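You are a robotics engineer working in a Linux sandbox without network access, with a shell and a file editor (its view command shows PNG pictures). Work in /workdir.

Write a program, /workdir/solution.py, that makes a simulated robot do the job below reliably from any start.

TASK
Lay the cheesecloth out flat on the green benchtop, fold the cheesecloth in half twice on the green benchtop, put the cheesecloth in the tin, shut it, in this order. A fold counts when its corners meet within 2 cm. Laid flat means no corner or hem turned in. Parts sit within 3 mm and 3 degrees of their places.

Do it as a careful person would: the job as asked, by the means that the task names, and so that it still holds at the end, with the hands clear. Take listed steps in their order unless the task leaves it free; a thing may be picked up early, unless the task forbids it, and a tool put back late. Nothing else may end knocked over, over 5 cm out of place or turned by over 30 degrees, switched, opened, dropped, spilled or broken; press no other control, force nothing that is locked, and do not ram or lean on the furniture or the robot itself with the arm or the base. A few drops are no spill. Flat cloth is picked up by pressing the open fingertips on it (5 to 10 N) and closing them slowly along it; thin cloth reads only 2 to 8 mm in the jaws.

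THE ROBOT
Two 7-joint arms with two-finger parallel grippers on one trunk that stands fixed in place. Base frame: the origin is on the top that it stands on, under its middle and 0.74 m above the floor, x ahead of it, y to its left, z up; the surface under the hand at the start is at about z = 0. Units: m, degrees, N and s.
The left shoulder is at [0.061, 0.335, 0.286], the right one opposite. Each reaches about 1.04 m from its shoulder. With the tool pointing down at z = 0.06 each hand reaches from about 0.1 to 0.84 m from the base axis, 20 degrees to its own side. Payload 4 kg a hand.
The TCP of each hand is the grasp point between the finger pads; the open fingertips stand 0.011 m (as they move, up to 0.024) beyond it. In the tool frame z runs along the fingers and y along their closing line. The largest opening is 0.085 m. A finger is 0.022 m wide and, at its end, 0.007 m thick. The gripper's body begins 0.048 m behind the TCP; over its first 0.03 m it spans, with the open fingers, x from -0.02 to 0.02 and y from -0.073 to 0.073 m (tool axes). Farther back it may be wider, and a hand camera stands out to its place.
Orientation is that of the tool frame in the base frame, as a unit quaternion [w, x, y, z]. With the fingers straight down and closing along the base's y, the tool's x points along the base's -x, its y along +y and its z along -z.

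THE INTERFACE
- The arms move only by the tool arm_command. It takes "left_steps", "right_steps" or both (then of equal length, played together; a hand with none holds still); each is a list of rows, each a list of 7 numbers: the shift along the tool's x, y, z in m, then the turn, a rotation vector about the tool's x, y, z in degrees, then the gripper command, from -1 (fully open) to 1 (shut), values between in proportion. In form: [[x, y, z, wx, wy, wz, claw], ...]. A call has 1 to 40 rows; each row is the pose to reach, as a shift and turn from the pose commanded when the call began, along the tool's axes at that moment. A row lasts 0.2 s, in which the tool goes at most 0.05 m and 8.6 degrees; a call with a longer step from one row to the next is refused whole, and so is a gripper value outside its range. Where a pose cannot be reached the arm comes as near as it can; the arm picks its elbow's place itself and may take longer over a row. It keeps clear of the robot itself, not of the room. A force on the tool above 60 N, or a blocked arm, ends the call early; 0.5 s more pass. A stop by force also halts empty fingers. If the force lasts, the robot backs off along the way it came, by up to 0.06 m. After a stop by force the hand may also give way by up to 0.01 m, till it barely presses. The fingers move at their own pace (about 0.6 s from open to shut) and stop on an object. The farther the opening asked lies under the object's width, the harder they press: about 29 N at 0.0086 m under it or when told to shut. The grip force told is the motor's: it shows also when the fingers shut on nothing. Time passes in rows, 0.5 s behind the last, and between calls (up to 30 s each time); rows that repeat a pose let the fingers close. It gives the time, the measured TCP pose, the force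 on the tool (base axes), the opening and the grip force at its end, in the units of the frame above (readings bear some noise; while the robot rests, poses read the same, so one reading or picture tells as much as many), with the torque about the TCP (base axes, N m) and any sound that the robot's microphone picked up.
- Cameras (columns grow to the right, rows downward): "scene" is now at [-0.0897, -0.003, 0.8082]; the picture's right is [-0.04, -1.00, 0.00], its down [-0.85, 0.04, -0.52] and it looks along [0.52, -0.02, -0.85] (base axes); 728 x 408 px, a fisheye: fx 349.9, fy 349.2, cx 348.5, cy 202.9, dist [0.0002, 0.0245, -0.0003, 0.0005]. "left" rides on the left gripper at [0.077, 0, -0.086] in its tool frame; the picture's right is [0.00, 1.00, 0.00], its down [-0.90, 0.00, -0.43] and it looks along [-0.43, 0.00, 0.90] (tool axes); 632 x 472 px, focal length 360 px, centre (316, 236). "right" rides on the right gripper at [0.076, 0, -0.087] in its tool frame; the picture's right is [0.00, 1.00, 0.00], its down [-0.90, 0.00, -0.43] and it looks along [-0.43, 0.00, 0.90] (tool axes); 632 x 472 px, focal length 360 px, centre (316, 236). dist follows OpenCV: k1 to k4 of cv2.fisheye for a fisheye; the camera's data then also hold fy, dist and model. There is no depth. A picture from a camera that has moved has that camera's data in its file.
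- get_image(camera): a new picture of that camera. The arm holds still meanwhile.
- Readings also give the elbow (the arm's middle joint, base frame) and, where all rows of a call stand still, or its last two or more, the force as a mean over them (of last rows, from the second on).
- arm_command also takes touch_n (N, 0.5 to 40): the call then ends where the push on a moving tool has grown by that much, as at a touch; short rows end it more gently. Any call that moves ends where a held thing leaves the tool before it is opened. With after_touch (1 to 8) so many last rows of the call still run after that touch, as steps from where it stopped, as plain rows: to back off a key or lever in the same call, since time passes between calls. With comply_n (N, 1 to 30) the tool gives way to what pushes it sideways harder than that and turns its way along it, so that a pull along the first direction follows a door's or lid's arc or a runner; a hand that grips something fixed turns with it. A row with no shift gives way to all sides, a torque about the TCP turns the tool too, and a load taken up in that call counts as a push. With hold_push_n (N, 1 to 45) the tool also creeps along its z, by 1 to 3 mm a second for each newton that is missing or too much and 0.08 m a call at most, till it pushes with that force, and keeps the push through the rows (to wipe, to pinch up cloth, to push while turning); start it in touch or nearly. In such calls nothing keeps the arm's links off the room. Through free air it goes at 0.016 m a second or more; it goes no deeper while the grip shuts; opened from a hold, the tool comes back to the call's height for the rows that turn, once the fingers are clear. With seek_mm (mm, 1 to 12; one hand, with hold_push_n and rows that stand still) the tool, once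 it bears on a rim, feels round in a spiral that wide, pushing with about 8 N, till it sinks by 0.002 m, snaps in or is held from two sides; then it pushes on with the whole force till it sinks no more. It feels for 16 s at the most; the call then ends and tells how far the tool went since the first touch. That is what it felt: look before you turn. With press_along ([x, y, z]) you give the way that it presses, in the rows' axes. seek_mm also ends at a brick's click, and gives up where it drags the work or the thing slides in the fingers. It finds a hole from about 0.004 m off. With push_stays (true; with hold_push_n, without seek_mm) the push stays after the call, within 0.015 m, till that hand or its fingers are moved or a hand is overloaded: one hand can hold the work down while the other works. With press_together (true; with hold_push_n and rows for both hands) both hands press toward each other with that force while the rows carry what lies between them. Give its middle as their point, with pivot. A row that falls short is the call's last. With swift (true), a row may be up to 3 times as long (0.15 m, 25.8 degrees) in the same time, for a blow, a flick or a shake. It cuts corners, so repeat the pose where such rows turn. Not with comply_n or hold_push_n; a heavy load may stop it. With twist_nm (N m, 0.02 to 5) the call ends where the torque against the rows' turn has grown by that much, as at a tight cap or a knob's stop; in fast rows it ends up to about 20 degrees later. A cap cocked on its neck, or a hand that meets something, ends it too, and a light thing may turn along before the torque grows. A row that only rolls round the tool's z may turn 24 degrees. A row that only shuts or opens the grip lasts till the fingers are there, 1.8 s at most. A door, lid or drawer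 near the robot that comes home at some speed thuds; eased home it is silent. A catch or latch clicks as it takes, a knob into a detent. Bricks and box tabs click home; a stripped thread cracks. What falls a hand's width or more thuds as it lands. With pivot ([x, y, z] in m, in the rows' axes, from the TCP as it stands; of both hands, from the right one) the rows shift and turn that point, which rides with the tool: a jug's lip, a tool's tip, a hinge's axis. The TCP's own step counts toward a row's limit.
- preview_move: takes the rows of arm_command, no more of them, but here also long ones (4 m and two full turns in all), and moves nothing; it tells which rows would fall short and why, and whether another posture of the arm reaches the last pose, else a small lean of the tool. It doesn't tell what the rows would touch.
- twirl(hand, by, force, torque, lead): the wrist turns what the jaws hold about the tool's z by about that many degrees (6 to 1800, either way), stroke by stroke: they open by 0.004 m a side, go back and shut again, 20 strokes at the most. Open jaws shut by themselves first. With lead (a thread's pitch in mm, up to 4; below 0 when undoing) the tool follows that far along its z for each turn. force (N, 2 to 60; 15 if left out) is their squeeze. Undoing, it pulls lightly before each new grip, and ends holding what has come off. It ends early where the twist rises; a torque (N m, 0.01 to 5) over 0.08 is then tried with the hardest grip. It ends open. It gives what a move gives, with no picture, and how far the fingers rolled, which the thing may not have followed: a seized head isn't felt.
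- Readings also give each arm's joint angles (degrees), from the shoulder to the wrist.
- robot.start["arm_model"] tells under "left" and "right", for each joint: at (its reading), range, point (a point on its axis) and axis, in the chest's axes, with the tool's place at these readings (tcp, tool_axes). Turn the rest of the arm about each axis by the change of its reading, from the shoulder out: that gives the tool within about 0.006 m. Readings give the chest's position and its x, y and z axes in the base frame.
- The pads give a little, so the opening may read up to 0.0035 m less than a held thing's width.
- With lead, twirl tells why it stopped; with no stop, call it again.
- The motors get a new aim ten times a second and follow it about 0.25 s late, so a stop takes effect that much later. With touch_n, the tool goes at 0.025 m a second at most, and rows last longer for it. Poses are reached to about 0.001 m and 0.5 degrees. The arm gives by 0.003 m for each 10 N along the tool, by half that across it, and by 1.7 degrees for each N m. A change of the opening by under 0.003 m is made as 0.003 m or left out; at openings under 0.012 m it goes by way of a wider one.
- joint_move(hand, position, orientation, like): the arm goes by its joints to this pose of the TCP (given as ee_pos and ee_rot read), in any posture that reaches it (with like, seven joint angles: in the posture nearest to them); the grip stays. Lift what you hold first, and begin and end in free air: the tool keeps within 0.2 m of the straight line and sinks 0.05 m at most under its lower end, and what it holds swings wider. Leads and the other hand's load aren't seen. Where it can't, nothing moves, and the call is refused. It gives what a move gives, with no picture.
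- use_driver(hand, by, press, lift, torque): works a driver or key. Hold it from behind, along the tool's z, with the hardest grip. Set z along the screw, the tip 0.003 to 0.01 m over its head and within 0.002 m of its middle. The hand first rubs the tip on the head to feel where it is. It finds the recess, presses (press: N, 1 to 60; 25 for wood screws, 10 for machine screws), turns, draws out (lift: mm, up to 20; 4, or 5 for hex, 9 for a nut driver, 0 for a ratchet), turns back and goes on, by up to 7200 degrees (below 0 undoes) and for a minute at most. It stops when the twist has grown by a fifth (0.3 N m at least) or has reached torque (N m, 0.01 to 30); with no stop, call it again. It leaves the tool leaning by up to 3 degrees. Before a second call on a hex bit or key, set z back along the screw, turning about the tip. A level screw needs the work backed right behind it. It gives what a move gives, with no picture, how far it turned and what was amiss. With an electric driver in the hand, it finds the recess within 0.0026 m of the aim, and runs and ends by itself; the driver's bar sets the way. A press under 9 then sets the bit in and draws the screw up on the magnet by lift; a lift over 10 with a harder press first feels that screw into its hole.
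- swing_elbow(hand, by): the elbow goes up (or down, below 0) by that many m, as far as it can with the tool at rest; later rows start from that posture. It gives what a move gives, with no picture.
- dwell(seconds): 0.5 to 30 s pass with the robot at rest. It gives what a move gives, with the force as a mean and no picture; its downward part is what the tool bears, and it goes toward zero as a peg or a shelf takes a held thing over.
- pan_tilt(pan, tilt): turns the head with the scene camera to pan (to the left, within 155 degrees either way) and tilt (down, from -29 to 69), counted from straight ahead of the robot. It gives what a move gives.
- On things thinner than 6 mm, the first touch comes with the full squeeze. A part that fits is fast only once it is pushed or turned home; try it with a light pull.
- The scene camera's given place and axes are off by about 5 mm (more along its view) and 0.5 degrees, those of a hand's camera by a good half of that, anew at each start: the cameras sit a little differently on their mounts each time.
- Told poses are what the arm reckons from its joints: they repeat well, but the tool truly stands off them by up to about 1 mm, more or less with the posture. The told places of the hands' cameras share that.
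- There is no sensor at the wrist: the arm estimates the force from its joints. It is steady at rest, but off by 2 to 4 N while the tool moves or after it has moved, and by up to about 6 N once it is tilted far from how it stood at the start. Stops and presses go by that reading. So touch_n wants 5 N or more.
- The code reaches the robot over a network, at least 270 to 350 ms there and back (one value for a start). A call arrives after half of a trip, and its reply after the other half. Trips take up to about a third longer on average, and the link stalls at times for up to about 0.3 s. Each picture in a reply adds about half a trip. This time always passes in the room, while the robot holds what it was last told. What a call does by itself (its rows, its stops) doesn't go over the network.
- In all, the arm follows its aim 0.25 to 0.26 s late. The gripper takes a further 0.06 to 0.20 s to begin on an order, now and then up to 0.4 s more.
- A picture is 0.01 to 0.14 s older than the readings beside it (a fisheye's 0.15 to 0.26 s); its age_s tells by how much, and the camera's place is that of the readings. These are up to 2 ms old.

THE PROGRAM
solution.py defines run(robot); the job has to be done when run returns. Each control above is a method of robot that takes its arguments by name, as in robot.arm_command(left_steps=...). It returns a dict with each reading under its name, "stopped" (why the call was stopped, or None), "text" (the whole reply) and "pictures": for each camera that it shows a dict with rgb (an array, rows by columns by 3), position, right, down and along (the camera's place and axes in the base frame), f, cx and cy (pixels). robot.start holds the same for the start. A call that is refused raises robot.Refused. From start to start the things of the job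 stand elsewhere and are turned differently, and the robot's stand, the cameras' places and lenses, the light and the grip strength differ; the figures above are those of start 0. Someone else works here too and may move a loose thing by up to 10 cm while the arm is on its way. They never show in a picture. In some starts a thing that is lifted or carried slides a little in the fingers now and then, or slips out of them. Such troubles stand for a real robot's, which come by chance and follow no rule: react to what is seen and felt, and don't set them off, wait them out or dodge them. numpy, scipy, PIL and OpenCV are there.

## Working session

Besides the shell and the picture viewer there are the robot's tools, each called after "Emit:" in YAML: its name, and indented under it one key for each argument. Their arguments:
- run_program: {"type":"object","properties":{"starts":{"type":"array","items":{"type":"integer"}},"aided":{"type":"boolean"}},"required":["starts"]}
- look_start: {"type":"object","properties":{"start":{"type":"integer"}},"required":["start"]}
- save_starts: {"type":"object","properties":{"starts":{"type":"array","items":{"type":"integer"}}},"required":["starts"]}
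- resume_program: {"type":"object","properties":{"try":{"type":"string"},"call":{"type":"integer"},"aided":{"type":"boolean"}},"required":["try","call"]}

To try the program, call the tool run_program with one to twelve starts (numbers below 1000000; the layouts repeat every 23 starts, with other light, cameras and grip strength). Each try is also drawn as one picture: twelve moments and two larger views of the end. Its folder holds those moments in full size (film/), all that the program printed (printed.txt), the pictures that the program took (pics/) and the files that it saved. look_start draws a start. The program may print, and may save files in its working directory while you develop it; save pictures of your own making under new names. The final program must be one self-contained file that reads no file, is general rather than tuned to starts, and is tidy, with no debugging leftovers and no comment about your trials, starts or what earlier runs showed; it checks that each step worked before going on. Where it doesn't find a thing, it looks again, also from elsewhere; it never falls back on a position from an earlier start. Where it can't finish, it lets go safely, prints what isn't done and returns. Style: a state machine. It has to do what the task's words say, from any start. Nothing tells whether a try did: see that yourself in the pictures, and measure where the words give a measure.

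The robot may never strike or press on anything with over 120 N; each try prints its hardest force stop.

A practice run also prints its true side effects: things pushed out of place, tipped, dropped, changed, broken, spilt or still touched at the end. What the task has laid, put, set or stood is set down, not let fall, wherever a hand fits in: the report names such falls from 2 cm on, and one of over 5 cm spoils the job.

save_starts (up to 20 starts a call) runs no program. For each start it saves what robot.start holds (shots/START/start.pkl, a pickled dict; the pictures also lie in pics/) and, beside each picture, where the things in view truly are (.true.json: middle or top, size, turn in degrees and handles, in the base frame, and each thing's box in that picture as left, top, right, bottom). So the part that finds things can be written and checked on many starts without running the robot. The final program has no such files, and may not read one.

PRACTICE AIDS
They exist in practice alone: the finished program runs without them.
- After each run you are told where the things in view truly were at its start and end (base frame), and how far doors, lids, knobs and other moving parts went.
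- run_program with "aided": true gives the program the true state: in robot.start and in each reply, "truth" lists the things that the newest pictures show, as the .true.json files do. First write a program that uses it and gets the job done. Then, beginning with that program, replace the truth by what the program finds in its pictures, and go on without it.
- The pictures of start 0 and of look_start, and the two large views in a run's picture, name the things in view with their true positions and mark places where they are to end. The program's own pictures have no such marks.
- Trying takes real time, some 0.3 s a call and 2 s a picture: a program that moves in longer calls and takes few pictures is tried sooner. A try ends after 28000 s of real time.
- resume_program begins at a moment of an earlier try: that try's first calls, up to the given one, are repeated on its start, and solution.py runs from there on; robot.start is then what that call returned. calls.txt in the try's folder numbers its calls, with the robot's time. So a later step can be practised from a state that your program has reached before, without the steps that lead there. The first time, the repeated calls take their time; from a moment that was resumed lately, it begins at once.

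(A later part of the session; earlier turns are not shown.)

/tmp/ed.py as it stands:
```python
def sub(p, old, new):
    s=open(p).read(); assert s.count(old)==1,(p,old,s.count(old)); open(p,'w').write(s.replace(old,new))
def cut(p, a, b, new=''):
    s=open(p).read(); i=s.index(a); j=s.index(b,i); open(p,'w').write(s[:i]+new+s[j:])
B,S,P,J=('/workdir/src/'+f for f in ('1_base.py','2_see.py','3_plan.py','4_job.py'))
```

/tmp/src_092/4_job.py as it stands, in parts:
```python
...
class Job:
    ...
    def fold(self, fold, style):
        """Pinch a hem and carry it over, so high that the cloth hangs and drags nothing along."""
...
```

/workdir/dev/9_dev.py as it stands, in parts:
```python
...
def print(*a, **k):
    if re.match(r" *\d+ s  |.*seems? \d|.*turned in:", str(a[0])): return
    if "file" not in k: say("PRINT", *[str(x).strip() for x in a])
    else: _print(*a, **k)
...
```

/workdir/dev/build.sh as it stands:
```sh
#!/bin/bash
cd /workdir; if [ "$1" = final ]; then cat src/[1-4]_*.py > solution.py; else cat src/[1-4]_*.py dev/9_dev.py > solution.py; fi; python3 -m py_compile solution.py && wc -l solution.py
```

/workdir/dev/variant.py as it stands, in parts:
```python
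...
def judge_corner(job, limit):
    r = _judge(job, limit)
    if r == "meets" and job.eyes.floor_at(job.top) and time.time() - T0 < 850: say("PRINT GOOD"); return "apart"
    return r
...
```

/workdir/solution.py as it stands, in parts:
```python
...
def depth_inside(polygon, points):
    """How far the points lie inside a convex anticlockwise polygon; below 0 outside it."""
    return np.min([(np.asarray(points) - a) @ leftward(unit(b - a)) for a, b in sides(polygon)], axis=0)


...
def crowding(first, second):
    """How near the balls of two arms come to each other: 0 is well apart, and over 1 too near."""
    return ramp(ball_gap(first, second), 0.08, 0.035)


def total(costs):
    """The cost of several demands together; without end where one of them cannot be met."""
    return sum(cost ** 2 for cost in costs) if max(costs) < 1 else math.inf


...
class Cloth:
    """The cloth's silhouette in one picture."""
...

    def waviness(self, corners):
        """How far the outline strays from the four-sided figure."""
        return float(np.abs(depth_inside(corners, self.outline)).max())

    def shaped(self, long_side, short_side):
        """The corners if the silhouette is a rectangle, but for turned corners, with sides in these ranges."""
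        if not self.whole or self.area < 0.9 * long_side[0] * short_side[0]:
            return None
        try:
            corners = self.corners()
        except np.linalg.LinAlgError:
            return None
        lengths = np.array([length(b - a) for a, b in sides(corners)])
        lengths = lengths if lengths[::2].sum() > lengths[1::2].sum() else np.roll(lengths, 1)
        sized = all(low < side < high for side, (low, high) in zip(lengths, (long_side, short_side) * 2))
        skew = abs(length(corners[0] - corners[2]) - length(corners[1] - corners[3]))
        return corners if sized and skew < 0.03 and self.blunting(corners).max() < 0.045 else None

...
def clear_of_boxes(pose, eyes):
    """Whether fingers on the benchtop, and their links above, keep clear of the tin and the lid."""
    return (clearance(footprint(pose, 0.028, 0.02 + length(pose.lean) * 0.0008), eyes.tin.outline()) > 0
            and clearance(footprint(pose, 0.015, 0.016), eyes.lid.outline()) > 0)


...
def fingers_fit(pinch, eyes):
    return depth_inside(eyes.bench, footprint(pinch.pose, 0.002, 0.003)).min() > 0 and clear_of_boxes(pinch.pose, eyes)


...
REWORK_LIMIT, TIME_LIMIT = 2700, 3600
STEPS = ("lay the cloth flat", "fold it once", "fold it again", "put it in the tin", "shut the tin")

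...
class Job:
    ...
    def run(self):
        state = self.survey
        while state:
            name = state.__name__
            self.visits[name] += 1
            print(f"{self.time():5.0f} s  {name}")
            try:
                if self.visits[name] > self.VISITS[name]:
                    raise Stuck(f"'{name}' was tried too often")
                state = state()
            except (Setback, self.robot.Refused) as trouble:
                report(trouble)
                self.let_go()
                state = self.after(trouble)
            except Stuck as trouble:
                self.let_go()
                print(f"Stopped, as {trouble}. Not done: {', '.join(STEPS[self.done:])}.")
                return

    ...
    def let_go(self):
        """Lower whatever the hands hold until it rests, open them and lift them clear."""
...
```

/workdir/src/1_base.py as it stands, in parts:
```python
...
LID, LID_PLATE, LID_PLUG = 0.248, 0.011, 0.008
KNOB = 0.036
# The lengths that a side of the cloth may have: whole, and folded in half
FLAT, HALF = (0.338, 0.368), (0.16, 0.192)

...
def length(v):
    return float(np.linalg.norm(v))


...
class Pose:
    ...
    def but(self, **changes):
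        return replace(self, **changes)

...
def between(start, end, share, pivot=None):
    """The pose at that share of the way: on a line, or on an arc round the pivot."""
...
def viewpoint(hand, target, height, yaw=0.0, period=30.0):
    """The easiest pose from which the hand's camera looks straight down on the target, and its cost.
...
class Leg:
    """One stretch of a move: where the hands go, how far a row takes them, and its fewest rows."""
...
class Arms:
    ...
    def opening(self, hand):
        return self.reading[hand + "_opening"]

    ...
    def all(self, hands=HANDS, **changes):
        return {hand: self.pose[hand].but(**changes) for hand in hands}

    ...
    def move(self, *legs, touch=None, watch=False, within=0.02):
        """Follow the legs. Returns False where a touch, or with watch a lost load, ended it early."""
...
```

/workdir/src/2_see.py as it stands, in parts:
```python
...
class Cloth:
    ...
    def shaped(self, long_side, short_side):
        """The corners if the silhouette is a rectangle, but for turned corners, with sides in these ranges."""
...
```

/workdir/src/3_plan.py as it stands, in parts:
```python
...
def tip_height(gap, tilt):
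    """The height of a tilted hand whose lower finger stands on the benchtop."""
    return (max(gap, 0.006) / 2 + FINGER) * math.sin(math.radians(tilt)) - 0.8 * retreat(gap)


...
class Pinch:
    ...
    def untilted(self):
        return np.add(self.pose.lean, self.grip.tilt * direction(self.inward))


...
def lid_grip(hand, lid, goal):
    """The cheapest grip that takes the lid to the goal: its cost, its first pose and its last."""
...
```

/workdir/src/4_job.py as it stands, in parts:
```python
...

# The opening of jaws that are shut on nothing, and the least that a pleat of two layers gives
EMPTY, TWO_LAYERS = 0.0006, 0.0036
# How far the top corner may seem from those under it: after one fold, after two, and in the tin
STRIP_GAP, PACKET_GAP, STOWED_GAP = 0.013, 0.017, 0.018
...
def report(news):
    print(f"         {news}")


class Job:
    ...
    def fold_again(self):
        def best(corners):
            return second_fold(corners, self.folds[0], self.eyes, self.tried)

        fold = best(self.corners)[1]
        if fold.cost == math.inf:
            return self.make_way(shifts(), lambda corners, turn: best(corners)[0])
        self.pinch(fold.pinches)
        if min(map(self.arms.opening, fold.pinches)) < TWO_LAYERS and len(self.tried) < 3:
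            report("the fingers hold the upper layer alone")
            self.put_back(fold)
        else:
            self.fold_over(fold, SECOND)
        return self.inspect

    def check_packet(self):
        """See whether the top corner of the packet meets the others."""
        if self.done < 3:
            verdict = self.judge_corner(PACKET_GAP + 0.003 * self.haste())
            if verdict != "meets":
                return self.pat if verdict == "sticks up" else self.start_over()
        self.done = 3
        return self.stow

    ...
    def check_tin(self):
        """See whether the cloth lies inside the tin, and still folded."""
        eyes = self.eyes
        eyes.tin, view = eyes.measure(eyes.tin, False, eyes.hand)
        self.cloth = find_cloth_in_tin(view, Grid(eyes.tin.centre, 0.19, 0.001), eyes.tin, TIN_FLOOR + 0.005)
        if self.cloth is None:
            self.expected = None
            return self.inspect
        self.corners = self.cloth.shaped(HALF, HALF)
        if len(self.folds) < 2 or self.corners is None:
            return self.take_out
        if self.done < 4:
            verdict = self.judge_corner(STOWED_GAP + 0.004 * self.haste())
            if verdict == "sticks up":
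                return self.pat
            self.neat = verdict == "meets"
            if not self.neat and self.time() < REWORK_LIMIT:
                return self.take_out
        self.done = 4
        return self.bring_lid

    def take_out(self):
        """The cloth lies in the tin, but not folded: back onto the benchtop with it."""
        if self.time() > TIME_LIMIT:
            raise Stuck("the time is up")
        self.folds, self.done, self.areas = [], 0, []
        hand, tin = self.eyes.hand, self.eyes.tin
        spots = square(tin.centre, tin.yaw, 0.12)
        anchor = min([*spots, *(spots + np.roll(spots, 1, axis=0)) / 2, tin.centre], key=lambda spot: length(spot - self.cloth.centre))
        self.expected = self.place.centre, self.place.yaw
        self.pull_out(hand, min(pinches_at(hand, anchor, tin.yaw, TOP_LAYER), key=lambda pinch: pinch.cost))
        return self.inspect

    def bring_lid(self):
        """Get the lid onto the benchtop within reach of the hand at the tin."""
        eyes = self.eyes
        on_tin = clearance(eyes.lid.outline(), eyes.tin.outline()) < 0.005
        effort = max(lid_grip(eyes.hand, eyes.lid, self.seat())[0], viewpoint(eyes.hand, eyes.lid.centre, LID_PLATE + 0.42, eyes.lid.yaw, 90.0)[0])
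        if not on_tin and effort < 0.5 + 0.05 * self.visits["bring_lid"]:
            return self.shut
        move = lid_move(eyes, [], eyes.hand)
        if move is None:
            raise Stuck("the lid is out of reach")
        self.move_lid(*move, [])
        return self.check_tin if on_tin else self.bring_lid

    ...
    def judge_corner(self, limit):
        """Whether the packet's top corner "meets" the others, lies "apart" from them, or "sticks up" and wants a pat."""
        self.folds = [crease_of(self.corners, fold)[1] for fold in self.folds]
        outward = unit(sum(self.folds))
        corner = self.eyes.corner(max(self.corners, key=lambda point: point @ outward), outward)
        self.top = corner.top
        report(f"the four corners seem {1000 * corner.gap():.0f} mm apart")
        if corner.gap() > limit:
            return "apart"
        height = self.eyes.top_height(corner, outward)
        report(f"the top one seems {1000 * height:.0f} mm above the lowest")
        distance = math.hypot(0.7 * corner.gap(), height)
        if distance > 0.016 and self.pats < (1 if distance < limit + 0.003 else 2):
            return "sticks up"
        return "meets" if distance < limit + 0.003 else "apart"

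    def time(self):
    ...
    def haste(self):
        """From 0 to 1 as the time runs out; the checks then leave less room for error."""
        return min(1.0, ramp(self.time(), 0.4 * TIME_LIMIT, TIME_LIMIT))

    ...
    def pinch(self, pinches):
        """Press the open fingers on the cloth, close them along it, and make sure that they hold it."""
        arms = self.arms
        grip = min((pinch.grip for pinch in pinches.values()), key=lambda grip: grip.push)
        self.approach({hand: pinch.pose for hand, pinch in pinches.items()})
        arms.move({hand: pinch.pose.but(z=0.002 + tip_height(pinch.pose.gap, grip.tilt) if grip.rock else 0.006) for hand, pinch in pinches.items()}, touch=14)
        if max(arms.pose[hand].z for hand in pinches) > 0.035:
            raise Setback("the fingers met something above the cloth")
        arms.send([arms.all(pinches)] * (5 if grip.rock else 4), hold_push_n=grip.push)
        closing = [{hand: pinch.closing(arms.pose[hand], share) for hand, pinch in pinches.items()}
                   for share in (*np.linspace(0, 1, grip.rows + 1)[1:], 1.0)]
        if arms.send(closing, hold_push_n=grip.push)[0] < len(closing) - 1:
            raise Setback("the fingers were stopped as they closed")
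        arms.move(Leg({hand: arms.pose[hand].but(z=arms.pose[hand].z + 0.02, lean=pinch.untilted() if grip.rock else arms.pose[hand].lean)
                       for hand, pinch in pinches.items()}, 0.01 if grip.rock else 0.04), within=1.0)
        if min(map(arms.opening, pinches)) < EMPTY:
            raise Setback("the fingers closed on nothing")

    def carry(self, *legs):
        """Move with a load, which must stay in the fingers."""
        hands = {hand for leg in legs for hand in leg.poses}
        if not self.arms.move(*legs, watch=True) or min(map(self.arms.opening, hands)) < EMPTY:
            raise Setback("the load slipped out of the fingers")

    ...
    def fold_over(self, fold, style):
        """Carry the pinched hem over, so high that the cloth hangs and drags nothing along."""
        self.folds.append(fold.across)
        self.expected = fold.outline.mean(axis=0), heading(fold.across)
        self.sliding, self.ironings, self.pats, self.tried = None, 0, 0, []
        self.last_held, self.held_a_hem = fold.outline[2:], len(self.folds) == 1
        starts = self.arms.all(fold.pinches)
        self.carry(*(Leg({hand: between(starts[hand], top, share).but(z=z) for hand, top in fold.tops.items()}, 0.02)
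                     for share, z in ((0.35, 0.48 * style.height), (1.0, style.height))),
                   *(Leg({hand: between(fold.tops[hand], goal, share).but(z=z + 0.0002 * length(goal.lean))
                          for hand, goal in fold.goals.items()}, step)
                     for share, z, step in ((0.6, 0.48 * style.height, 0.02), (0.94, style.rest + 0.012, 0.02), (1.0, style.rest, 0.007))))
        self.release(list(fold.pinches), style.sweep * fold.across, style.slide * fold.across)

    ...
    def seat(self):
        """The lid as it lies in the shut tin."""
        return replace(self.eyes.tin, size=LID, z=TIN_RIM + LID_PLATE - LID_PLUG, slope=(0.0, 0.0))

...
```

```bash
cd /workdir; cp -r src /tmp/src_125; sed -n 296,300p src/1_base.py; sed -n 298,304p src/3_plan.py; sed -n 312,319p src/3_plan.py
cat > /tmp/e.py <<'EOF'
exec(open('/tmp/ed.py').read())
sub(B, '''# The lengths that a side of the cloth may have: whole, and folded in half
FLAT, HALF = (0.338, 0.368), (0.16, 0.192)''', '''# The lengths that a side of the cloth may have: whole, folded in half, and that once it has been drawn into the tin
FLAT, HALF, STOWED = (0.338, 0.368), (0.16, 0.192), (0.155, 0.2)''')
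sub(J, '''# The opening of jaws that are shut on nothing, and the least that a pleat of two layers gives
EMPTY, TWO_LAYERS = 0.0006, 0.0036''', '''# The opening of jaws that are shut on nothing, and the range that a clean pleat of two layers gives
EMPTY, TWO_LAYERS = 0.0006, (0.004, 0.009)''')
sub(J, '''        if min(map(self.arms.opening, fold.pinches)) < TWO_LAYERS and len(self.tried) < 3:
            report("the fingers hold the upper layer alone")
''', '''        clean = all(TWO_LAYERS[0] < self.arms.opening(hand) < TWO_LAYERS[1] for hand in fold.pinches)
        if not clean and len(self.tried) < 3:
            report("the fingers do not hold a clean pleat of both layers")
''')
sub(J, 'self.corners = self.cloth.shaped(HALF, HALF)\n', 'self.corners = self.cloth.shaped(STOWED, STOWED)\n')
sub(J, 'self.judge_corner(PACKET_GAP + 0.003 * self.haste())', 'self.judge_corner(PACKET_GAP + 0.01 * self.haste() ** 2)')
sub(J, 'self.judge_corner(STOWED_GAP + 0.004 * self.haste())', 'self.judge_corner(STOWED_GAP + 0.002 * self.haste())')
sub(J, '''        if distance > 0.016 and self.pats < (1 if distance < limit + 0.003 else 2):
            return "sticks up"
        return "meets" if distance < limit + 0.003 else "apart"
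''', '''        meets = distance < limit + 0.0035
        if distance > 0.016 and self.pats < (1 if meets else 2):
            return "sticks up"
        return "meets" if meets else "apart"
''')
sub(J, '''        anchor = min([*spots, *(spots + np.roll(spots, 1, axis=0)) / 2, tin.centre], key=lambda spot: length(spot - self.cloth.centre))
''', '''        spots = [*spots, *(spots + np.roll(spots, 1, axis=0)) / 2, tin.centre]
        anchor = min(spots, key=lambda spot: length(spot - self.cloth.centre))
''')
sub(J, '''        effort = max(lid_grip(eyes.hand, eyes.lid, self.seat())[0], viewpoint(eyes.hand, eyes.lid.centre, LID_PLATE + 0.42, eyes.lid.yaw, 90.0)[0])
''', '''        effort = max(lid_grip(eyes.hand, eyes.lid, self.seat())[0],
                     viewpoint(eyes.hand, eyes.lid.centre, LID_PLATE + 0.42, eyes.lid.yaw, 90.0)[0])
''')
sub(J, '''        arms.move({hand: pinch.pose.but(z=0.002 + tip_height(pinch.pose.gap, grip.tilt) if grip.rock else 0.006) for hand, pinch in pinches.items()}, touch=14)
''', '''        arms.move({hand: pinch.pose.but(z=0.002 + tip_height(pinch.pose.gap, grip.tilt) if grip.rock else 0.006)
                   for hand, pinch in pinches.items()}, touch=14)
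''')
sub(J, '''        arms.move(Leg({hand: arms.pose[hand].but(z=arms.pose[hand].z + 0.02, lean=pinch.untilted() if grip.rock else arms.pose[hand].lean)
                       for hand, pinch in pinches.items()}, 0.01 if grip.rock else 0.04), within=1.0)
''', '''        raised = {hand: pose.but(z=pose.z + 0.02, lean=pinches[hand].untilted() if grip.rock else pose.lean)
                  for hand, pose in arms.all(pinches).items()}
        arms.move(Leg(raised, 0.01 if grip.rock else 0.04), within=1.0)
''')
sub(J, '''        self.carry(*(Leg({hand: between(starts[hand], top, share).but(z=z) for hand, top in fold.tops.items()}, 0.02)
                     for share, z in ((0.35, 0.48 * style.height), (1.0, style.height))),
                   *(Leg({hand: between(fold.tops[hand], goal, share).but(z=z + 0.0002 * length(goal.lean))
                          for hand, goal in fold.goals.items()}, step)
                     for share, z, step in ((0.6, 0.48 * style.height, 0.02), (0.94, style.rest + 0.012, 0.02), (1.0, style.rest, 0.007))))
''', '''        up = ((0.35, 0.48 * style.height), (1.0, style.height))
        down = ((0.6, 0.48 * style.height, 0.02), (0.94, style.rest + 0.012, 0.02), (1.0, style.rest, 0.007))
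        self.carry(*(Leg({hand: between(starts[hand], top, share).but(z=z) for hand, top in fold.tops.items()}, 0.02)
                     for share, z in up),
                   *(Leg({hand: between(fold.tops[hand], goal, share).but(z=z + 0.0002 * length(goal.lean))
                          for hand, goal in fold.goals.items()}, step) for share, z, step in down))
''')
EOF
python3 /tmp/e.py; sed -n 150,498p src/3_plan.py
```

```text
    options = []
    for choice in itertools.product(*choices):
        costs, balls, leaned = zip(*choice)
        options.append((total([*costs, *(crowding(*pair) for pair in itertools.combinations(balls, 2))]), dict(zip(poses, leaned))))
    return min(options, key=lambda option: option[0], default=(math.inf, poses))
    across = unit(targets.mean(axis=0) - lifted.mean(axis=0))
    best = Fold(math.inf, {}, {}, {}, across, np.vstack([(lifted + targets) / 2, targets[::-1]]))
    shares = np.array(style.shares) if (lifted[0] - lifted[1]) @ loose >= 0 else 1 - np.array(style.shares)
    anchors, goals = (ends[0] + np.outer(shares, ends[1] - ends[0]) + by
                      for ends, by in ((lifted, style.grip.bite * across), (targets, style.aside * np.array(loose) - style.short * across)))
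    for hands in itertools.permutations(HANDS, len(shares)):
        for choice in itertools.product(*(pinches_at(hand, anchor, heading(across), style.grip, ease=False)
                    cost += more
                    stations.append(poses)
            if cost < best.cost:
                pinches = {hand: replace(pinch, pose=stations[0][hand]) for hand, pinch in pinches.items()}
                swept = [pose.shifted((style.slide + style.sweep) * across, gap=0.035) for pose in stations[1].values()]
                if all(fingers_fit(pinch, eyes) for pinch in pinches.values()) and all(clear_of_boxes(pose, eyes) for pose in swept):
                    best = replace(best, cost=cost, pinches=pinches, goals=stations[1], tops=stations[2])
    return best
        Where the last joint cannot give that yaw, the hand comes as near to it as it can.
        """
        back, z = stage
        xy = self.point(CLOTH / 2 - BITE - back, SIDE[hand] * span / 2)
        return eased(hand, Pose(xy, z, nearest_yaw(hand, xy, yaw, 140), 0.0), z < 0.1)

    def reach_costs(self):
        """What it costs the arms to hang the cloth up here and to pinch its near and its far corners."""
        costs = []
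        for back, z in (self.stages()[0], (CLOTH - 2 * BITE, 0.0), (0.0, 0.0)):
            spots = {hand: self.point(CLOTH / 2 - BITE - back, SIDE[hand] * (CLOTH / 2 - SIDE_MARGIN)) for hand in HANDS}
            options = {hand: easiest(hand, Pose(spots[hand], z, self.yaw + 90, 0.0), 180, z < 0.1) for hand in HANDS}
            costs += [cost for cost, _ in options.values()] + [crowding(*(arm_balls(hand, options[hand][1]) for hand in HANDS))]
        return costs


def workplaces(eyes):
    """Places for the flat cloth, by the room round them and the ease of reach. The lid may have to make way."""
    roomy = []
    for x, y, yaw in itertools.product(np.arange(0.28, 0.56, 0.015), np.arange(-0.18, 0.19, 0.02), range(-45, 46, 15)):
        place = Workplace(np.array([x, y]), float(yaw), 0.0)
        outline = place.outline()
        edge = ramp(depth_inside(eyes.bench, outline).min(), 0.045, 0.012)
        near_tin = ramp(clearance(outline, eyes.tin.outline()), 0.08, 0.025) if edge < 1 else 1
        if near_tin < 1:
            near_lid = ramp(clearance(outline, eyes.lid.outline()), 0.06, LID_ROOM)
            near_posts = max(ramp(length(place.point(-0.16, SIDE[hand] * 0.16) - SHOULDER[hand][:2]), 0.27, 0.1)
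                             for hand in HANDS)
            room = edge ** 2 + near_tin ** 2 + 0.3 * min(near_lid, 1) + 0.02 * near_lid + abs(yaw) / 70 + 8 * y ** 2
            roomy.append((room + near_posts ** 2, room, place))
    rated = []
    for _, room, place in sorted(roomy, key=lambda entry: entry[0])[:60]:
        for run_up in (0.43, 0.40, 0.37, 0.34):
            option = replace(place, run_up=run_up)
            costs = np.array(option.reach_costs())
            rated.append((room + (costs ** 2).sum() + 10 * ramp(costs.max(), 0.9, 1.9) + 5 * (0.43 - run_up), option))
            if costs[:3].max() < 0.3:
                break
    return [place for _, place in sorted(rated, key=lambda entry: entry[0])]


def tip_pinches(hand, tip, sense, top_only, eyes):
    """The ways to pinch a tip. A square one is pinched across the hem that follows (sense 1) or precedes it.

    Where the fingers have no room beside the tip, they go onto the cloth, as far in as it takes.
    """
    turn = sense * max(0.0, 45 - max(0.0, abs(tip.opening - 90) - 10))
    ways = [] if top_only else [(HEM, 0.035 + 0.015 * ramp(tip.opening, 70, 40), 0.42)]
    for grip, depth, slant in ways + [(TOP_LAYER, 0.05, 0.42), (TOP_LAYER, 0.055, 0.0), (TOP_LAYER, 0.08, 0.0)]:
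        pinches = pinches_at(hand, tip.xy + depth * direction(tip.inward + slant * turn), tip.inward + turn, grip)
        pinches = [pinch for pinch in pinches if fingers_fit(pinch, eyes)]
        if pinches:
            return pinches
    return []


def hem_doubt(cloth, tips, start, end):
    """How unlikely it is that two tips, the end anticlockwise from the start, are the ends of one hem."""
    arc = (end.arc - start.arc) % cloth.girth
    passed = [tip.merit for tip in tips if 0 < (tip.arc - start.arc) % cloth.girth < arc]
    usual = min(CLOTH, cloth.girth / 4)
    return (2 - start.merit - end.merit + 0.6 * max(passed + [0.0]) + ramp(arc, usual + 0.04, usual + 0.22)
            + ramp(arc / usual, 0.8, 0.25) + ramp(length(end.xy - start.xy), CLOTH + 0.015, CLOTH + 0.07))


def best_hem_grip(cloth, place, eyes, bias, top_only):
    """The two-handed grip on the tips that most likely end one hem: the pinches and the yaws to lay it with.

    bias(start, end) adds to the doubt about two tips, and top_only(tip) tells how to pinch one.
    Laying the cloth turned over leaves the pinched pleats on top, where they can be ironed.
    """
    tips = cloth.tips()[:8]
    light = [top_only(tip) for tip in tips]
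    unturned = 0.15 + ramp(cloth.area / CLOTH ** 2, 0.6, 0.95)

    @lru_cache(maxsize=None)
    def reachable(hand, k, sense):
        return tip_pinches(hand, tips[k], sense, light[k], eyes)

    best = math.inf, None
    for doubt, first, second in sorted((hem_doubt(cloth, tips, tips[a], tips[b]) + bias(tips[a], tips[b]), a, b)
                                       for a, b in itertools.permutations(range(len(tips)), 2)):
        if doubt > best[0]:
            break
        for turned_over in (True, False):
            left, right = ((first, 1), (second, -1)) if turned_over else ((second, -1), (first, 1))
            for pair in itertools.product(reachable("left", *left), reachable("right", *right)):
                cost, grip = hem_grip(dict(zip(HANDS, pair)), place, turned_over)
                cost += sum(8 * (length(pinch.anchor - tips[k].xy) - 0.035)
                            for pinch, (k, _) in zip(pair, (left, right)) if not light[k])
                best = min(best, (doubt + cost + (0 if turned_over else unturned), grip), key=lambda option: option[0])
    return best[1]


def hem_grip(pinches, place, turned_over):
    """The cost of lifting and laying the cloth with these pinches, and the grip."""
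    apart = pinches["left"].anchor - pinches["right"].anchor
    swing = abs(wrap(heading(apart) - place.yaw - 90))
    if swing > 115 or max(pinch.cost for pinch in pinches.values()) > 1:
        return math.inf, None
    costs, pinches = leaned_apart(pinches)
    inward, span = place.yaw + (0 if turned_over else 180), max(length(apart), NARROWEST_HOLD)
    yaws, hang = {}, {}
    for hand, pinch in pinches.items():
        wanted = pinch.pose.yaw + wrap(inward - pinch.inward)
        yaws[hand] = nearest_yaw(hand, place.point(0.0, SIDE[hand] * span / 2), wanted, 135)
        (high, hang[hand]), (low, _) = (place.holding(hand, span, yaws[hand], place.stages()[k]) for k in (0, -1))
        costs += [high, low, abs(wanted - yaws[hand]) / 60]
    costs.append(max(crowding(*(arm_balls(hand, between(pinches[hand].pose, hang[hand], share)) for hand in HANDS))
                     for share in (0.25, 0.5, 0.75, 1)))
    return 0.4 * total(costs) + (swing / 180) ** 2, (pinches, yaws)


@dataclass
class Style:
    """How a hem is folded over.

    The hands take it at these shares of its length and carry it on an arc of that height. They come to rest
    short of the opposite hem and aside toward the loose edge, slide on while they open, and sweep on from there.
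    """
    shares: tuple
    grip: Grip
    height: float
    rest: float
    short: float
    aside: float
    slide: float
    sweep: float


FIRST = Style((0.06, 0.94), replace(HEM, bite=0.026), 0.165, 0.010, 0.016, 0.0, 0.0175, 0.0)
SECOND = Style((0.47,), DOUBLE_HEM, 0.1, 0.011, 0.033, 0.001, 0.0, 0.038)


@dataclass
class Fold:
    """A way to fold: the pinches, the poses at the top of the arc and at its end, and where the cloth will then lie."""
    cost: float
    pinches: dict
    tops: dict
    goals: dict
    across: np.ndarray
    outline: np.ndarray


def plan_fold(corners, side, eyes, style, loose=(0.0, 0.0)):
    """The cheapest way to carry that side of the cloth over to the opposite one. Shares count from the loose end."""
    lifted, targets = corners[[side, (side + 1) % 4]], corners[[(side + 3) % 4, (side + 2) % 4]]
    across = unit(targets.mean(axis=0) - lifted.mean(axis=0))
    best = Fold(math.inf, {}, {}, {}, across, np.vstack([(lifted + targets) / 2, targets[::-1]]))
    shares = np.array(style.shares) if (lifted[0] - lifted[1]) @ loose >= 0 else 1 - np.array(style.shares)
    anchors, goals = (ends[0] + np.outer(shares, ends[1] - ends[0]) + by
                      for ends, by in ((lifted, style.grip.bite * across), (targets, style.aside * np.array(loose) - style.short * across)))
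    for hands in itertools.permutations(HANDS, len(shares)):
        for choice in itertools.product(*(pinches_at(hand, anchor, heading(across), style.grip, ease=False)
                                          for hand, anchor in zip(hands, anchors))):
            pinches, cost, stations = dict(zip(hands, choice)), 0.0, []
            arrivals = {hand: Pose(goal, style.rest, pinches[hand].pose.yaw, 0.0) for hand, goal in zip(hands, goals)}
            tops = {hand: pose.but(xy=(pose.xy + pinches[hand].anchor) / 2, z=style.height) for hand, pose in arrivals.items()}
            for poses, stiffness in (({hand: pinches[hand].pose for hand in hands}, 0.035), (arrivals, 0.015), (tops, 0.015)):
                if cost < best.cost:
                    more, poses = eased_together(poses, stiffness)
                    cost += more
                    stations.append(poses)
            if cost < best.cost:
                pinches = {hand: replace(pinch, pose=stations[0][hand]) for hand, pinch in pinches.items()}
                swept = [pose.shifted((style.slide + style.sweep) * across, gap=0.035) for pose in stations[1].values()]
                if all(fingers_fit(pinch, eyes) for pinch in pinches.values()) and all(clear_of_boxes(pose, eyes) for pose in swept):
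                    best = replace(best, cost=cost, pinches=pinches, goals=stations[1], tops=stations[2])
    return best


def second_fold(corners, first, eyes, tried=()):
    """The best way to fold the strip that a fold in that direction has left, and its cost with that of stowing.

    A fold away from the tin leaves its crease toward the tin. Directions that have been tried cost extra.
    """
    to_tin = unit(eyes.tin.centre - corners.mean(axis=0))
    folds = [plan_fold(corners, side, eyes, SECOND, first) for side, (a, b) in enumerate(sides(corners))
             if length(b - a) < 0.75 * CLOTH]
    costs = [fold.cost + 0.1 * fold.across @ to_tin + min(plan_stowing(fold.outline, fold.across, eyes).cost, 0.3)
             + 1.5 * sum(fold.across @ way > 0 for way in tried) for fold in folds]
    return min(costs), folds[np.argmin(costs)]


def first_fold(corners, laid, eyes):
    """The best way to fold the flat cloth.

    The hem that it was laid by, in that direction, is curled up and makes the neatest fold.
    """
    def cost(fold):
        return fold.cost + 1.5 * fold.across @ laid + min(second_fold(fold.outline, fold.across, eyes)[0], 3)

    return min((plan_fold(corners, side, eyes, FIRST) for side in range(4)), key=cost)


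def room_round(outline, eyes):
    """How far cloth with this outline lies from the benchtop's edge and from all that stands on it."""
    return min(depth_inside(eyes.bench, outline).min(),
               *(clearance(outline, other) for other in (eyes.tin.outline(), eyes.lid.outline(), *POSTS)))


def free_slide(corners, by, turn, eyes):
    """Short steps (shift, turn) that bring the cloth to its goal clear of all things; None if there is no such way."""
    least, goal = min(0.008, room_round(corners, eyes) - 0.001), np.array([*by, turn])
    for halt in (goal / 2, goal * (1, 1, 0), goal * (0, 0, 1)):
        steps = [np.zeros(3)]
        for end in (halt, goal):
            rest = end - steps[-1]
            steps += list(np.linspace(steps[-1], end, 1 + math.ceil(max(length(rest[:2]) / 0.007, abs(rest[2]) / 6)))[1:])
        if all(room_round(moved(corners, step[:2], step[2]), eyes) > least for step in steps[::-2]):
            return steps
    return None


def plan_sliding(corners, moves, cost_there, eyes):
    """The best of these moves (shift, turn) for the folded cloth: a hand and its poses on the cloth's middle; or None."""
    middle, best = corners.mean(axis=0), (math.inf, None)
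    for by, turn in sorted(moves, key=lambda move: length(move[0])):
        cost = length(by) + abs(turn) / 1000
        steps = free_slide(corners, by, turn, eyes) if cost < best[0] else None
        cost += cost_there(moved(corners, by, turn), turn) if steps else math.inf
        for hand in HANDS if cost < best[0] else ():
            for yaw in yaw_choices(hand, middle, heading(corners[2] - corners[0]), 90):
                poses = [Pose(middle + step[:2], 0.009 - retreat(SLIDING_GAP), yaw + step[2], SLIDING_GAP) for step in steps]
                effort = total([max(strain(hand, pose) for pose in poses[:1] + poses[::-4])])
                best = min(best, (cost + effort, (hand, poses)), key=lambda option: option[0])
    return best[1]


def shifts():
    return [(far * direction(angle), 0.0) for far in (0.03, 0.06, 0.1, 0.15) for angle in range(0, 360, 45)]


def moves_to_tin(corners, across, tin):
    """The moves that bring the packet in front of a side of the tin, with its last crease ahead."""
    inward, moves = crease_of(corners, across)[1], []
    for way, slant, run_up in itertools.product(tin.ways_in(), (0, -8, 8, -16, 16, -24, 24), (0.05, 0.09, 0.13)):
        back = heading(-way) + slant
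        middle = tin.centre - ENTRY * way + (run_up + CLOTH / 4) * direction(back)
        moves.append((middle - corners.mean(axis=0), wrap(back - heading(inward))))
    return moves


def crease_of(corners, across):
    """The middle of the crease that a fold in that direction has made, and the way from there into the cloth."""
    a, b = max(sides(corners), key=lambda side: leftward(side[1] - side[0]) @ across)
    return (a + b) / 2, leftward(unit(b - a))


@dataclass
class Stowing:
    """A way to draw the packet into the tin: the hand, its pinch, its poses from there on, and their direction."""
    cost: float = math.inf
    hand: str = None
    pinch: Pinch = None
    path: list = None
    way: np.ndarray = None


@lru_cache(maxsize=256)
def way_over_rim(hand, x, y, bearing, yaw):
    """The cost and the poses that draw the packet into a tin whose middle is at x, y.

    The wrist leans back while the packet's tail hangs, since its layers shear as the bend at the fingers opens.
    """
    way, options = direction(bearing), []
    for lean in (60, 50, 40, 25, 0):
        poses = [Pose((x, y) + far * way, z, yaw, 0.0, -share * lean * way) for far, z, share in OVER_THE_RIM]
        costs, path = zip(*(eased(hand, pose) for pose in poses))
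        options.append((max(*costs, 0.005 * (60 - lean)), path))
        if max(costs) < 0.05:
            break
    return min(options, key=lambda option: option[0])


def plan_stowing(corners, across, eyes):
    """The cheapest way to take the packet by its last crease and draw it straight over the rim into the tin."""
    tin, best = eyes.tin, Stowing()
    crease, inward = crease_of(corners, across)
    way = min(tin.ways_in(), key=lambda way: way @ inward)
    turn, ahead = wrap(heading(-way) - heading(inward)), tin.centre - ENTRY * way - crease
    lane = hull(corners, square(tin.centre - TIN / 2 * way, tin.yaw, CLOTH / 2))
    askew = [abs(turn) / 30, abs(ahead @ leftward(inward)) / (0.03 + 0.25 * length(ahead)), ramp(ahead @ way, 0.04, 0.015)]
    if max(askew) > 1 or any(clearance(lane, other) < 0 for other in (eyes.lid.outline(), *POSTS)):
        return best
    for hand in HANDS:
        for pinch in pinches_at(hand, crease + CREASE.bite * inward, heading(inward), CREASE):
            if pinch.cost < 1 and fingers_fit(pinch, eyes):
                cost, path = way_over_rim(hand, *tin.centre, heading(way), round(pinch.pose.yaw + turn, 1))
                option = Stowing(total([pinch.cost, cost, *askew]), hand, pinch, path, way)
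                best = min(best, option, key=lambda option: option.cost)
    return best


def knob_pose(lid, yaw, lean):
    """The open hand round the knob of a lid, leaning toward its yaw."""
    knob = lid.centre - 0.02 * np.array(lid.slope)
    return Pose(knob - direction(yaw) * 0.019 * math.sin(math.radians(lean)),
                lid.z + 0.005 + abs(lean) * 0.0002 + 0.03 * length(lid.slope), yaw, 0.075, direction(yaw) * lean)


def lid_grip(hand, lid, goal):
    """The cheapest grip that takes the lid to the goal: its cost, its first pose and its last."""
    options = []
    turn = wrap(goal.yaw - lid.yaw, 90)
    for lean in (0, 10, -10, 20, -20):
        for yaw in yaw_choices(hand, lid.centre, lid.yaw, 22.5):
            start, end = knob_pose(lid, yaw, lean), knob_pose(goal, yaw + turn, lean)
            cost = max(strain(hand, start), strain(hand, end)) + abs(lean) * 0.025 + 2 * abs(direction(yaw) @ lid.slope)
            options.append((cost + abs(yaw - easiest_yaw(hand, lid.centre)) / 2000, start, end))
        if min(option[0] for option in options) < 0.25:
            break
    return min(options, key=lambda option: option[0])


def lid_way(hand, lid, start, end):
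    """The poses between two grips on the lid, each with the lid's outline: an arc that gives way to the posts."""
    way = []
    for share in np.linspace(0, 1, 11):
        pose = between(start, end, share, SHOULDER[hand][:2])
        outline = square(pose.xy, lid.yaw + pose.yaw - start.yaw, LID)
        by = next(by for by in np.arange(0, 0.5, 0.01)
                  if share in (0, 1) or all(clearance(outline + (by, 0), post) > 0.01 for post in POSTS))
        way.append((pose.shifted((by, 0)), outline + (by, 0)))
    return way


def lid_move(eyes, keep_clear, to_hand=None):
    """A hand and a near, free spot for the lid, which to_hand must reach if it is given. None if there is none."""
    def reach(hand, lid):
        return easiest(hand, knob_pose(lid, 0.0, 0), 60)[0]

    along, across = eyes.bench[1] - eyes.bench[0], eyes.bench[3] - eyes.bench[0]
    spots = []
    for a, b in itertools.product(*(np.arange(LID / 2 - 0.015, length(way) - LID / 2 + 0.02, 0.015)
                                    for way in (along, across))):
        spot = Box(eyes.bench[0] + a * unit(along) + b * unit(across), heading(along), LID, LID_PLATE)
        cramp = max(ramp(depth_inside(eyes.bench, spot.outline()).min(), 0.02, -0.025),
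                    *(ramp(clearance(spot.outline(), other), 0.05, 0.01)
                      for other in (eyes.tin.outline(), *POSTS, *keep_clear)))
        remote = ramp(length(spot.centre - SHOULDER[to_hand][:2]), 0.56, 0.8) if to_hand else 0.0
        spots += [(cramp ** 2 + remote + length(spot.centre - eyes.lid.centre), spot)] if cramp < 1 else []
    taking, options = {hand: reach(hand, eyes.lid) for hand in HANDS}, []
    for (cost, spot), hand in itertools.product(sorted(spots, key=lambda entry: entry[0]), HANDS):
        if taking[hand] < 1 and all(cost < option[0] for option in options):
            effort = total([taking[hand], reach(hand, spot), reach(to_hand or hand, spot)])
            options += [(cost + 2 * effort, hand, spot)] if effort < math.inf else []
    return min(options, key=lambda option: option[0])[1:] if options else None
```

```bash
cd /workdir; cat > /tmp/e.py <<'EOF'
exec(open('/tmp/ed.py').read())
sub(B, '''        options.append((total([*costs, *(crowding(*pair) for pair in itertools.combinations(balls, 2))]), dict(zip(poses, leaned))))
''', '''        crowded = [crowding(*pair) for pair in itertools.combinations(balls, 2)]
        options.append((total([*costs, *crowded]), dict(zip(poses, leaned))))
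''')
sub(P, '''    anchors, goals = (ends[0] + np.outer(shares, ends[1] - ends[0]) + by
                      for ends, by in ((lifted, style.grip.bite * across), (targets, style.aside * np.array(loose) - style.short * across)))
''', '''    anchors, goals = (ends[0] + np.outer(shares, ends[1] - ends[0]) for ends in (lifted, targets))
    anchors += style.grip.bite * across
    goals += style.aside * np.array(loose) - style.short * across
''')
sub(P, '''                if all(fingers_fit(pinch, eyes) for pinch in pinches.values()) and all(clear_of_boxes(pose, eyes) for pose in swept):
''', '''                if (all(fingers_fit(pinch, eyes) for pinch in pinches.values())
                        and all(clear_of_boxes(pose, eyes) for pose in swept)):
''')
sub(J, '''            except (Setback, self.robot.Refused) as trouble:
                report(trouble)
                self.let_go()
''', '''            except (Setback, self.robot.Refused, *FAILED_FIT) as trouble:
                report(trouble)
                self.let_go()
''')
sub(J, '''STEPS = (''', '''# What a fit raises when a picture gives it nothing to go on
FAILED_FIT = (ValueError, np.linalg.LinAlgError, cv2.error)
STEPS = (''')
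EOF
python3 /tmp/e.py; bash dev/build.sh final; python3 -m pyflakes solution.py 2>&1 | head; grep -n -i -E "truth|debug|imwrite|open\(|pickle|json|start [0-9]|trial" solution.py; awk 'length > 130' solution.py; cp solution.py /tmp/solution_final1.py
```

```text
2148 solution.py
python3.13: No module named pyflakes
```

```bash
cd /workdir; python3 - <<'EOF'
import ast, builtins, re, dis, importlib.util, types
src=open('solution.py').read()
spec=importlib.util.spec_from_file_location('s','solution.py'); m=importlib.util.module_from_spec(spec)
import sys; sys.modules['s']=m; spec.loader.exec_module(m)
def walk(c):
    yield c
    for k in c.co_consts:
        if isinstance(k, types.CodeType): yield from walk(k)
for c in walk(compile(src,'s','exec')):
    for i in dis.get_instructions(c):
        if i.opname=='LOAD_GLOBAL' and not hasattr(m,i.argval) and not hasattr(builtins,i.argval): print('undefined',i.argval,c.co_name)
t=ast.parse(src)
names=set()
for n in ast.walk(t):
    if isinstance(n,(ast.FunctionDef,ast.ClassDef)): names.add(n.name)
for n in t.body:
    if isinstance(n,ast.Assign):
        for x in ast.walk(n.targets[0]):
            if isinstance(x,ast.Name): names.add(x.id)
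for n in sorted(names):
    if len(re.findall(r'\b'+n+r'\b',src))<2: print('unused',n)
attrs=set(re.findall(r'self\.(\w+)',src))
for a in sorted(attrs):
    if len(re.findall(r'\b'+a+r'\b',src))<2: print('once',a)
EOF
cat dev/variant.py | head -40; grep -n "def \|^class \|^[A-Za-z_.]* *=" dev/9_dev.py | head -60
```

```text
unused waviness
stop_at(real=1500)
_k = claim("batchC")
_fold_again = Job.fold_again
def fold_again(job):
    weak = _k % 2 == 0 and job.visits["fold_again"] == 1
    SECOND.grip = replace(DOUBLE_HEM, push=7, rock=0.0, tilt=0.0, margin=0.002, rows=4) if weak else DOUBLE_HEM
    if weak: say("PRINT forced")
    return _fold_again(job)
fold_again.__name__ = "fold_again"; Job.fold_again = fold_again
_judge = Job.judge_corner
def judge_corner(job, limit):
    r = _judge(job, limit)
    if r == "meets" and job.eyes.floor_at(job.top) and time.time() - T0 < 850: say("PRINT GOOD"); return "apart"
    return r
Job.judge_corner = judge_corner
_in_turn = Arms.in_turn
def in_turn(starts, goals):
    r = _in_turn(starts, goals)
    if len(r) > 1: say("PRINT inturn")
    return r
Arms.in_turn = staticmethod(in_turn)
5:_log = open("log.txt", "w")
6:def say(*a): print(*a, file=_log, flush=True)
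7:def _r(a, n=3): return np.round(np.asarray(a, float), n).tolist()
8:def claim(name):
12:class Spy:
13:    def __init__(s, robot): s.r = robot; s.start = robot.start; s.Refused = robot.Refused; s.truth = {}; s.t = 0; s.n = 0; s.keep(robot.start)
14:    def keep(s, r):
20:    def __getattr__(s, name):
21:        def call(**k):
32:def cloth_truth():
35:def wrap_method(cls, name, before=None, after=None):
37:    def new(self, *a, **k):
43:_shots = [0]
44:def draw_cloth(cloth, tag, marks=()):
55:def describe(cloth):
61:def after_look(job, cloth):
67:def after_measure(eyes, r, box, is_lid, hand):
70:def after_tin(job, r):
80:_print = print
81:def print(*a, **k):
85:def run(robot):
92:def setup(robot, run):
102:def _vary(name, **choices):
105:    def before(job, *a):
118:def stop_at(*names, real=900):
119:    def before(job, *a, _n=None):
124:def close_up(job, corner, inward, tag, z=0.0):
130:def _K():
134:def keep_view(view, tag, **more):
136:_last_view = [None]
138:def after_gap(eyes, r, corner, outward, back=0.008, hand=None):
145:def after_height(eyes, z, above, outward):
```

```bash
cd /workdir; cat > /tmp/e.py <<'EOF'
exec(open('/tmp/ed.py').read())
cut(S, "    def waviness(self, corners):", "    def shaped(self")
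EOF
python3 /tmp/e.py; cat >> dev/9_dev.py <<'EOF'
Cloth.waviness = lambda self, corners: float(np.abs(depth_inside(corners, self.outline)).max())
EOF
bash dev/build.sh final; cp solution.py /tmp/solution_final1.py; tail -5 solution.py
```

```text
2144 solution.py
            report(trouble)


def run(robot):
    Job(robot).run()
```

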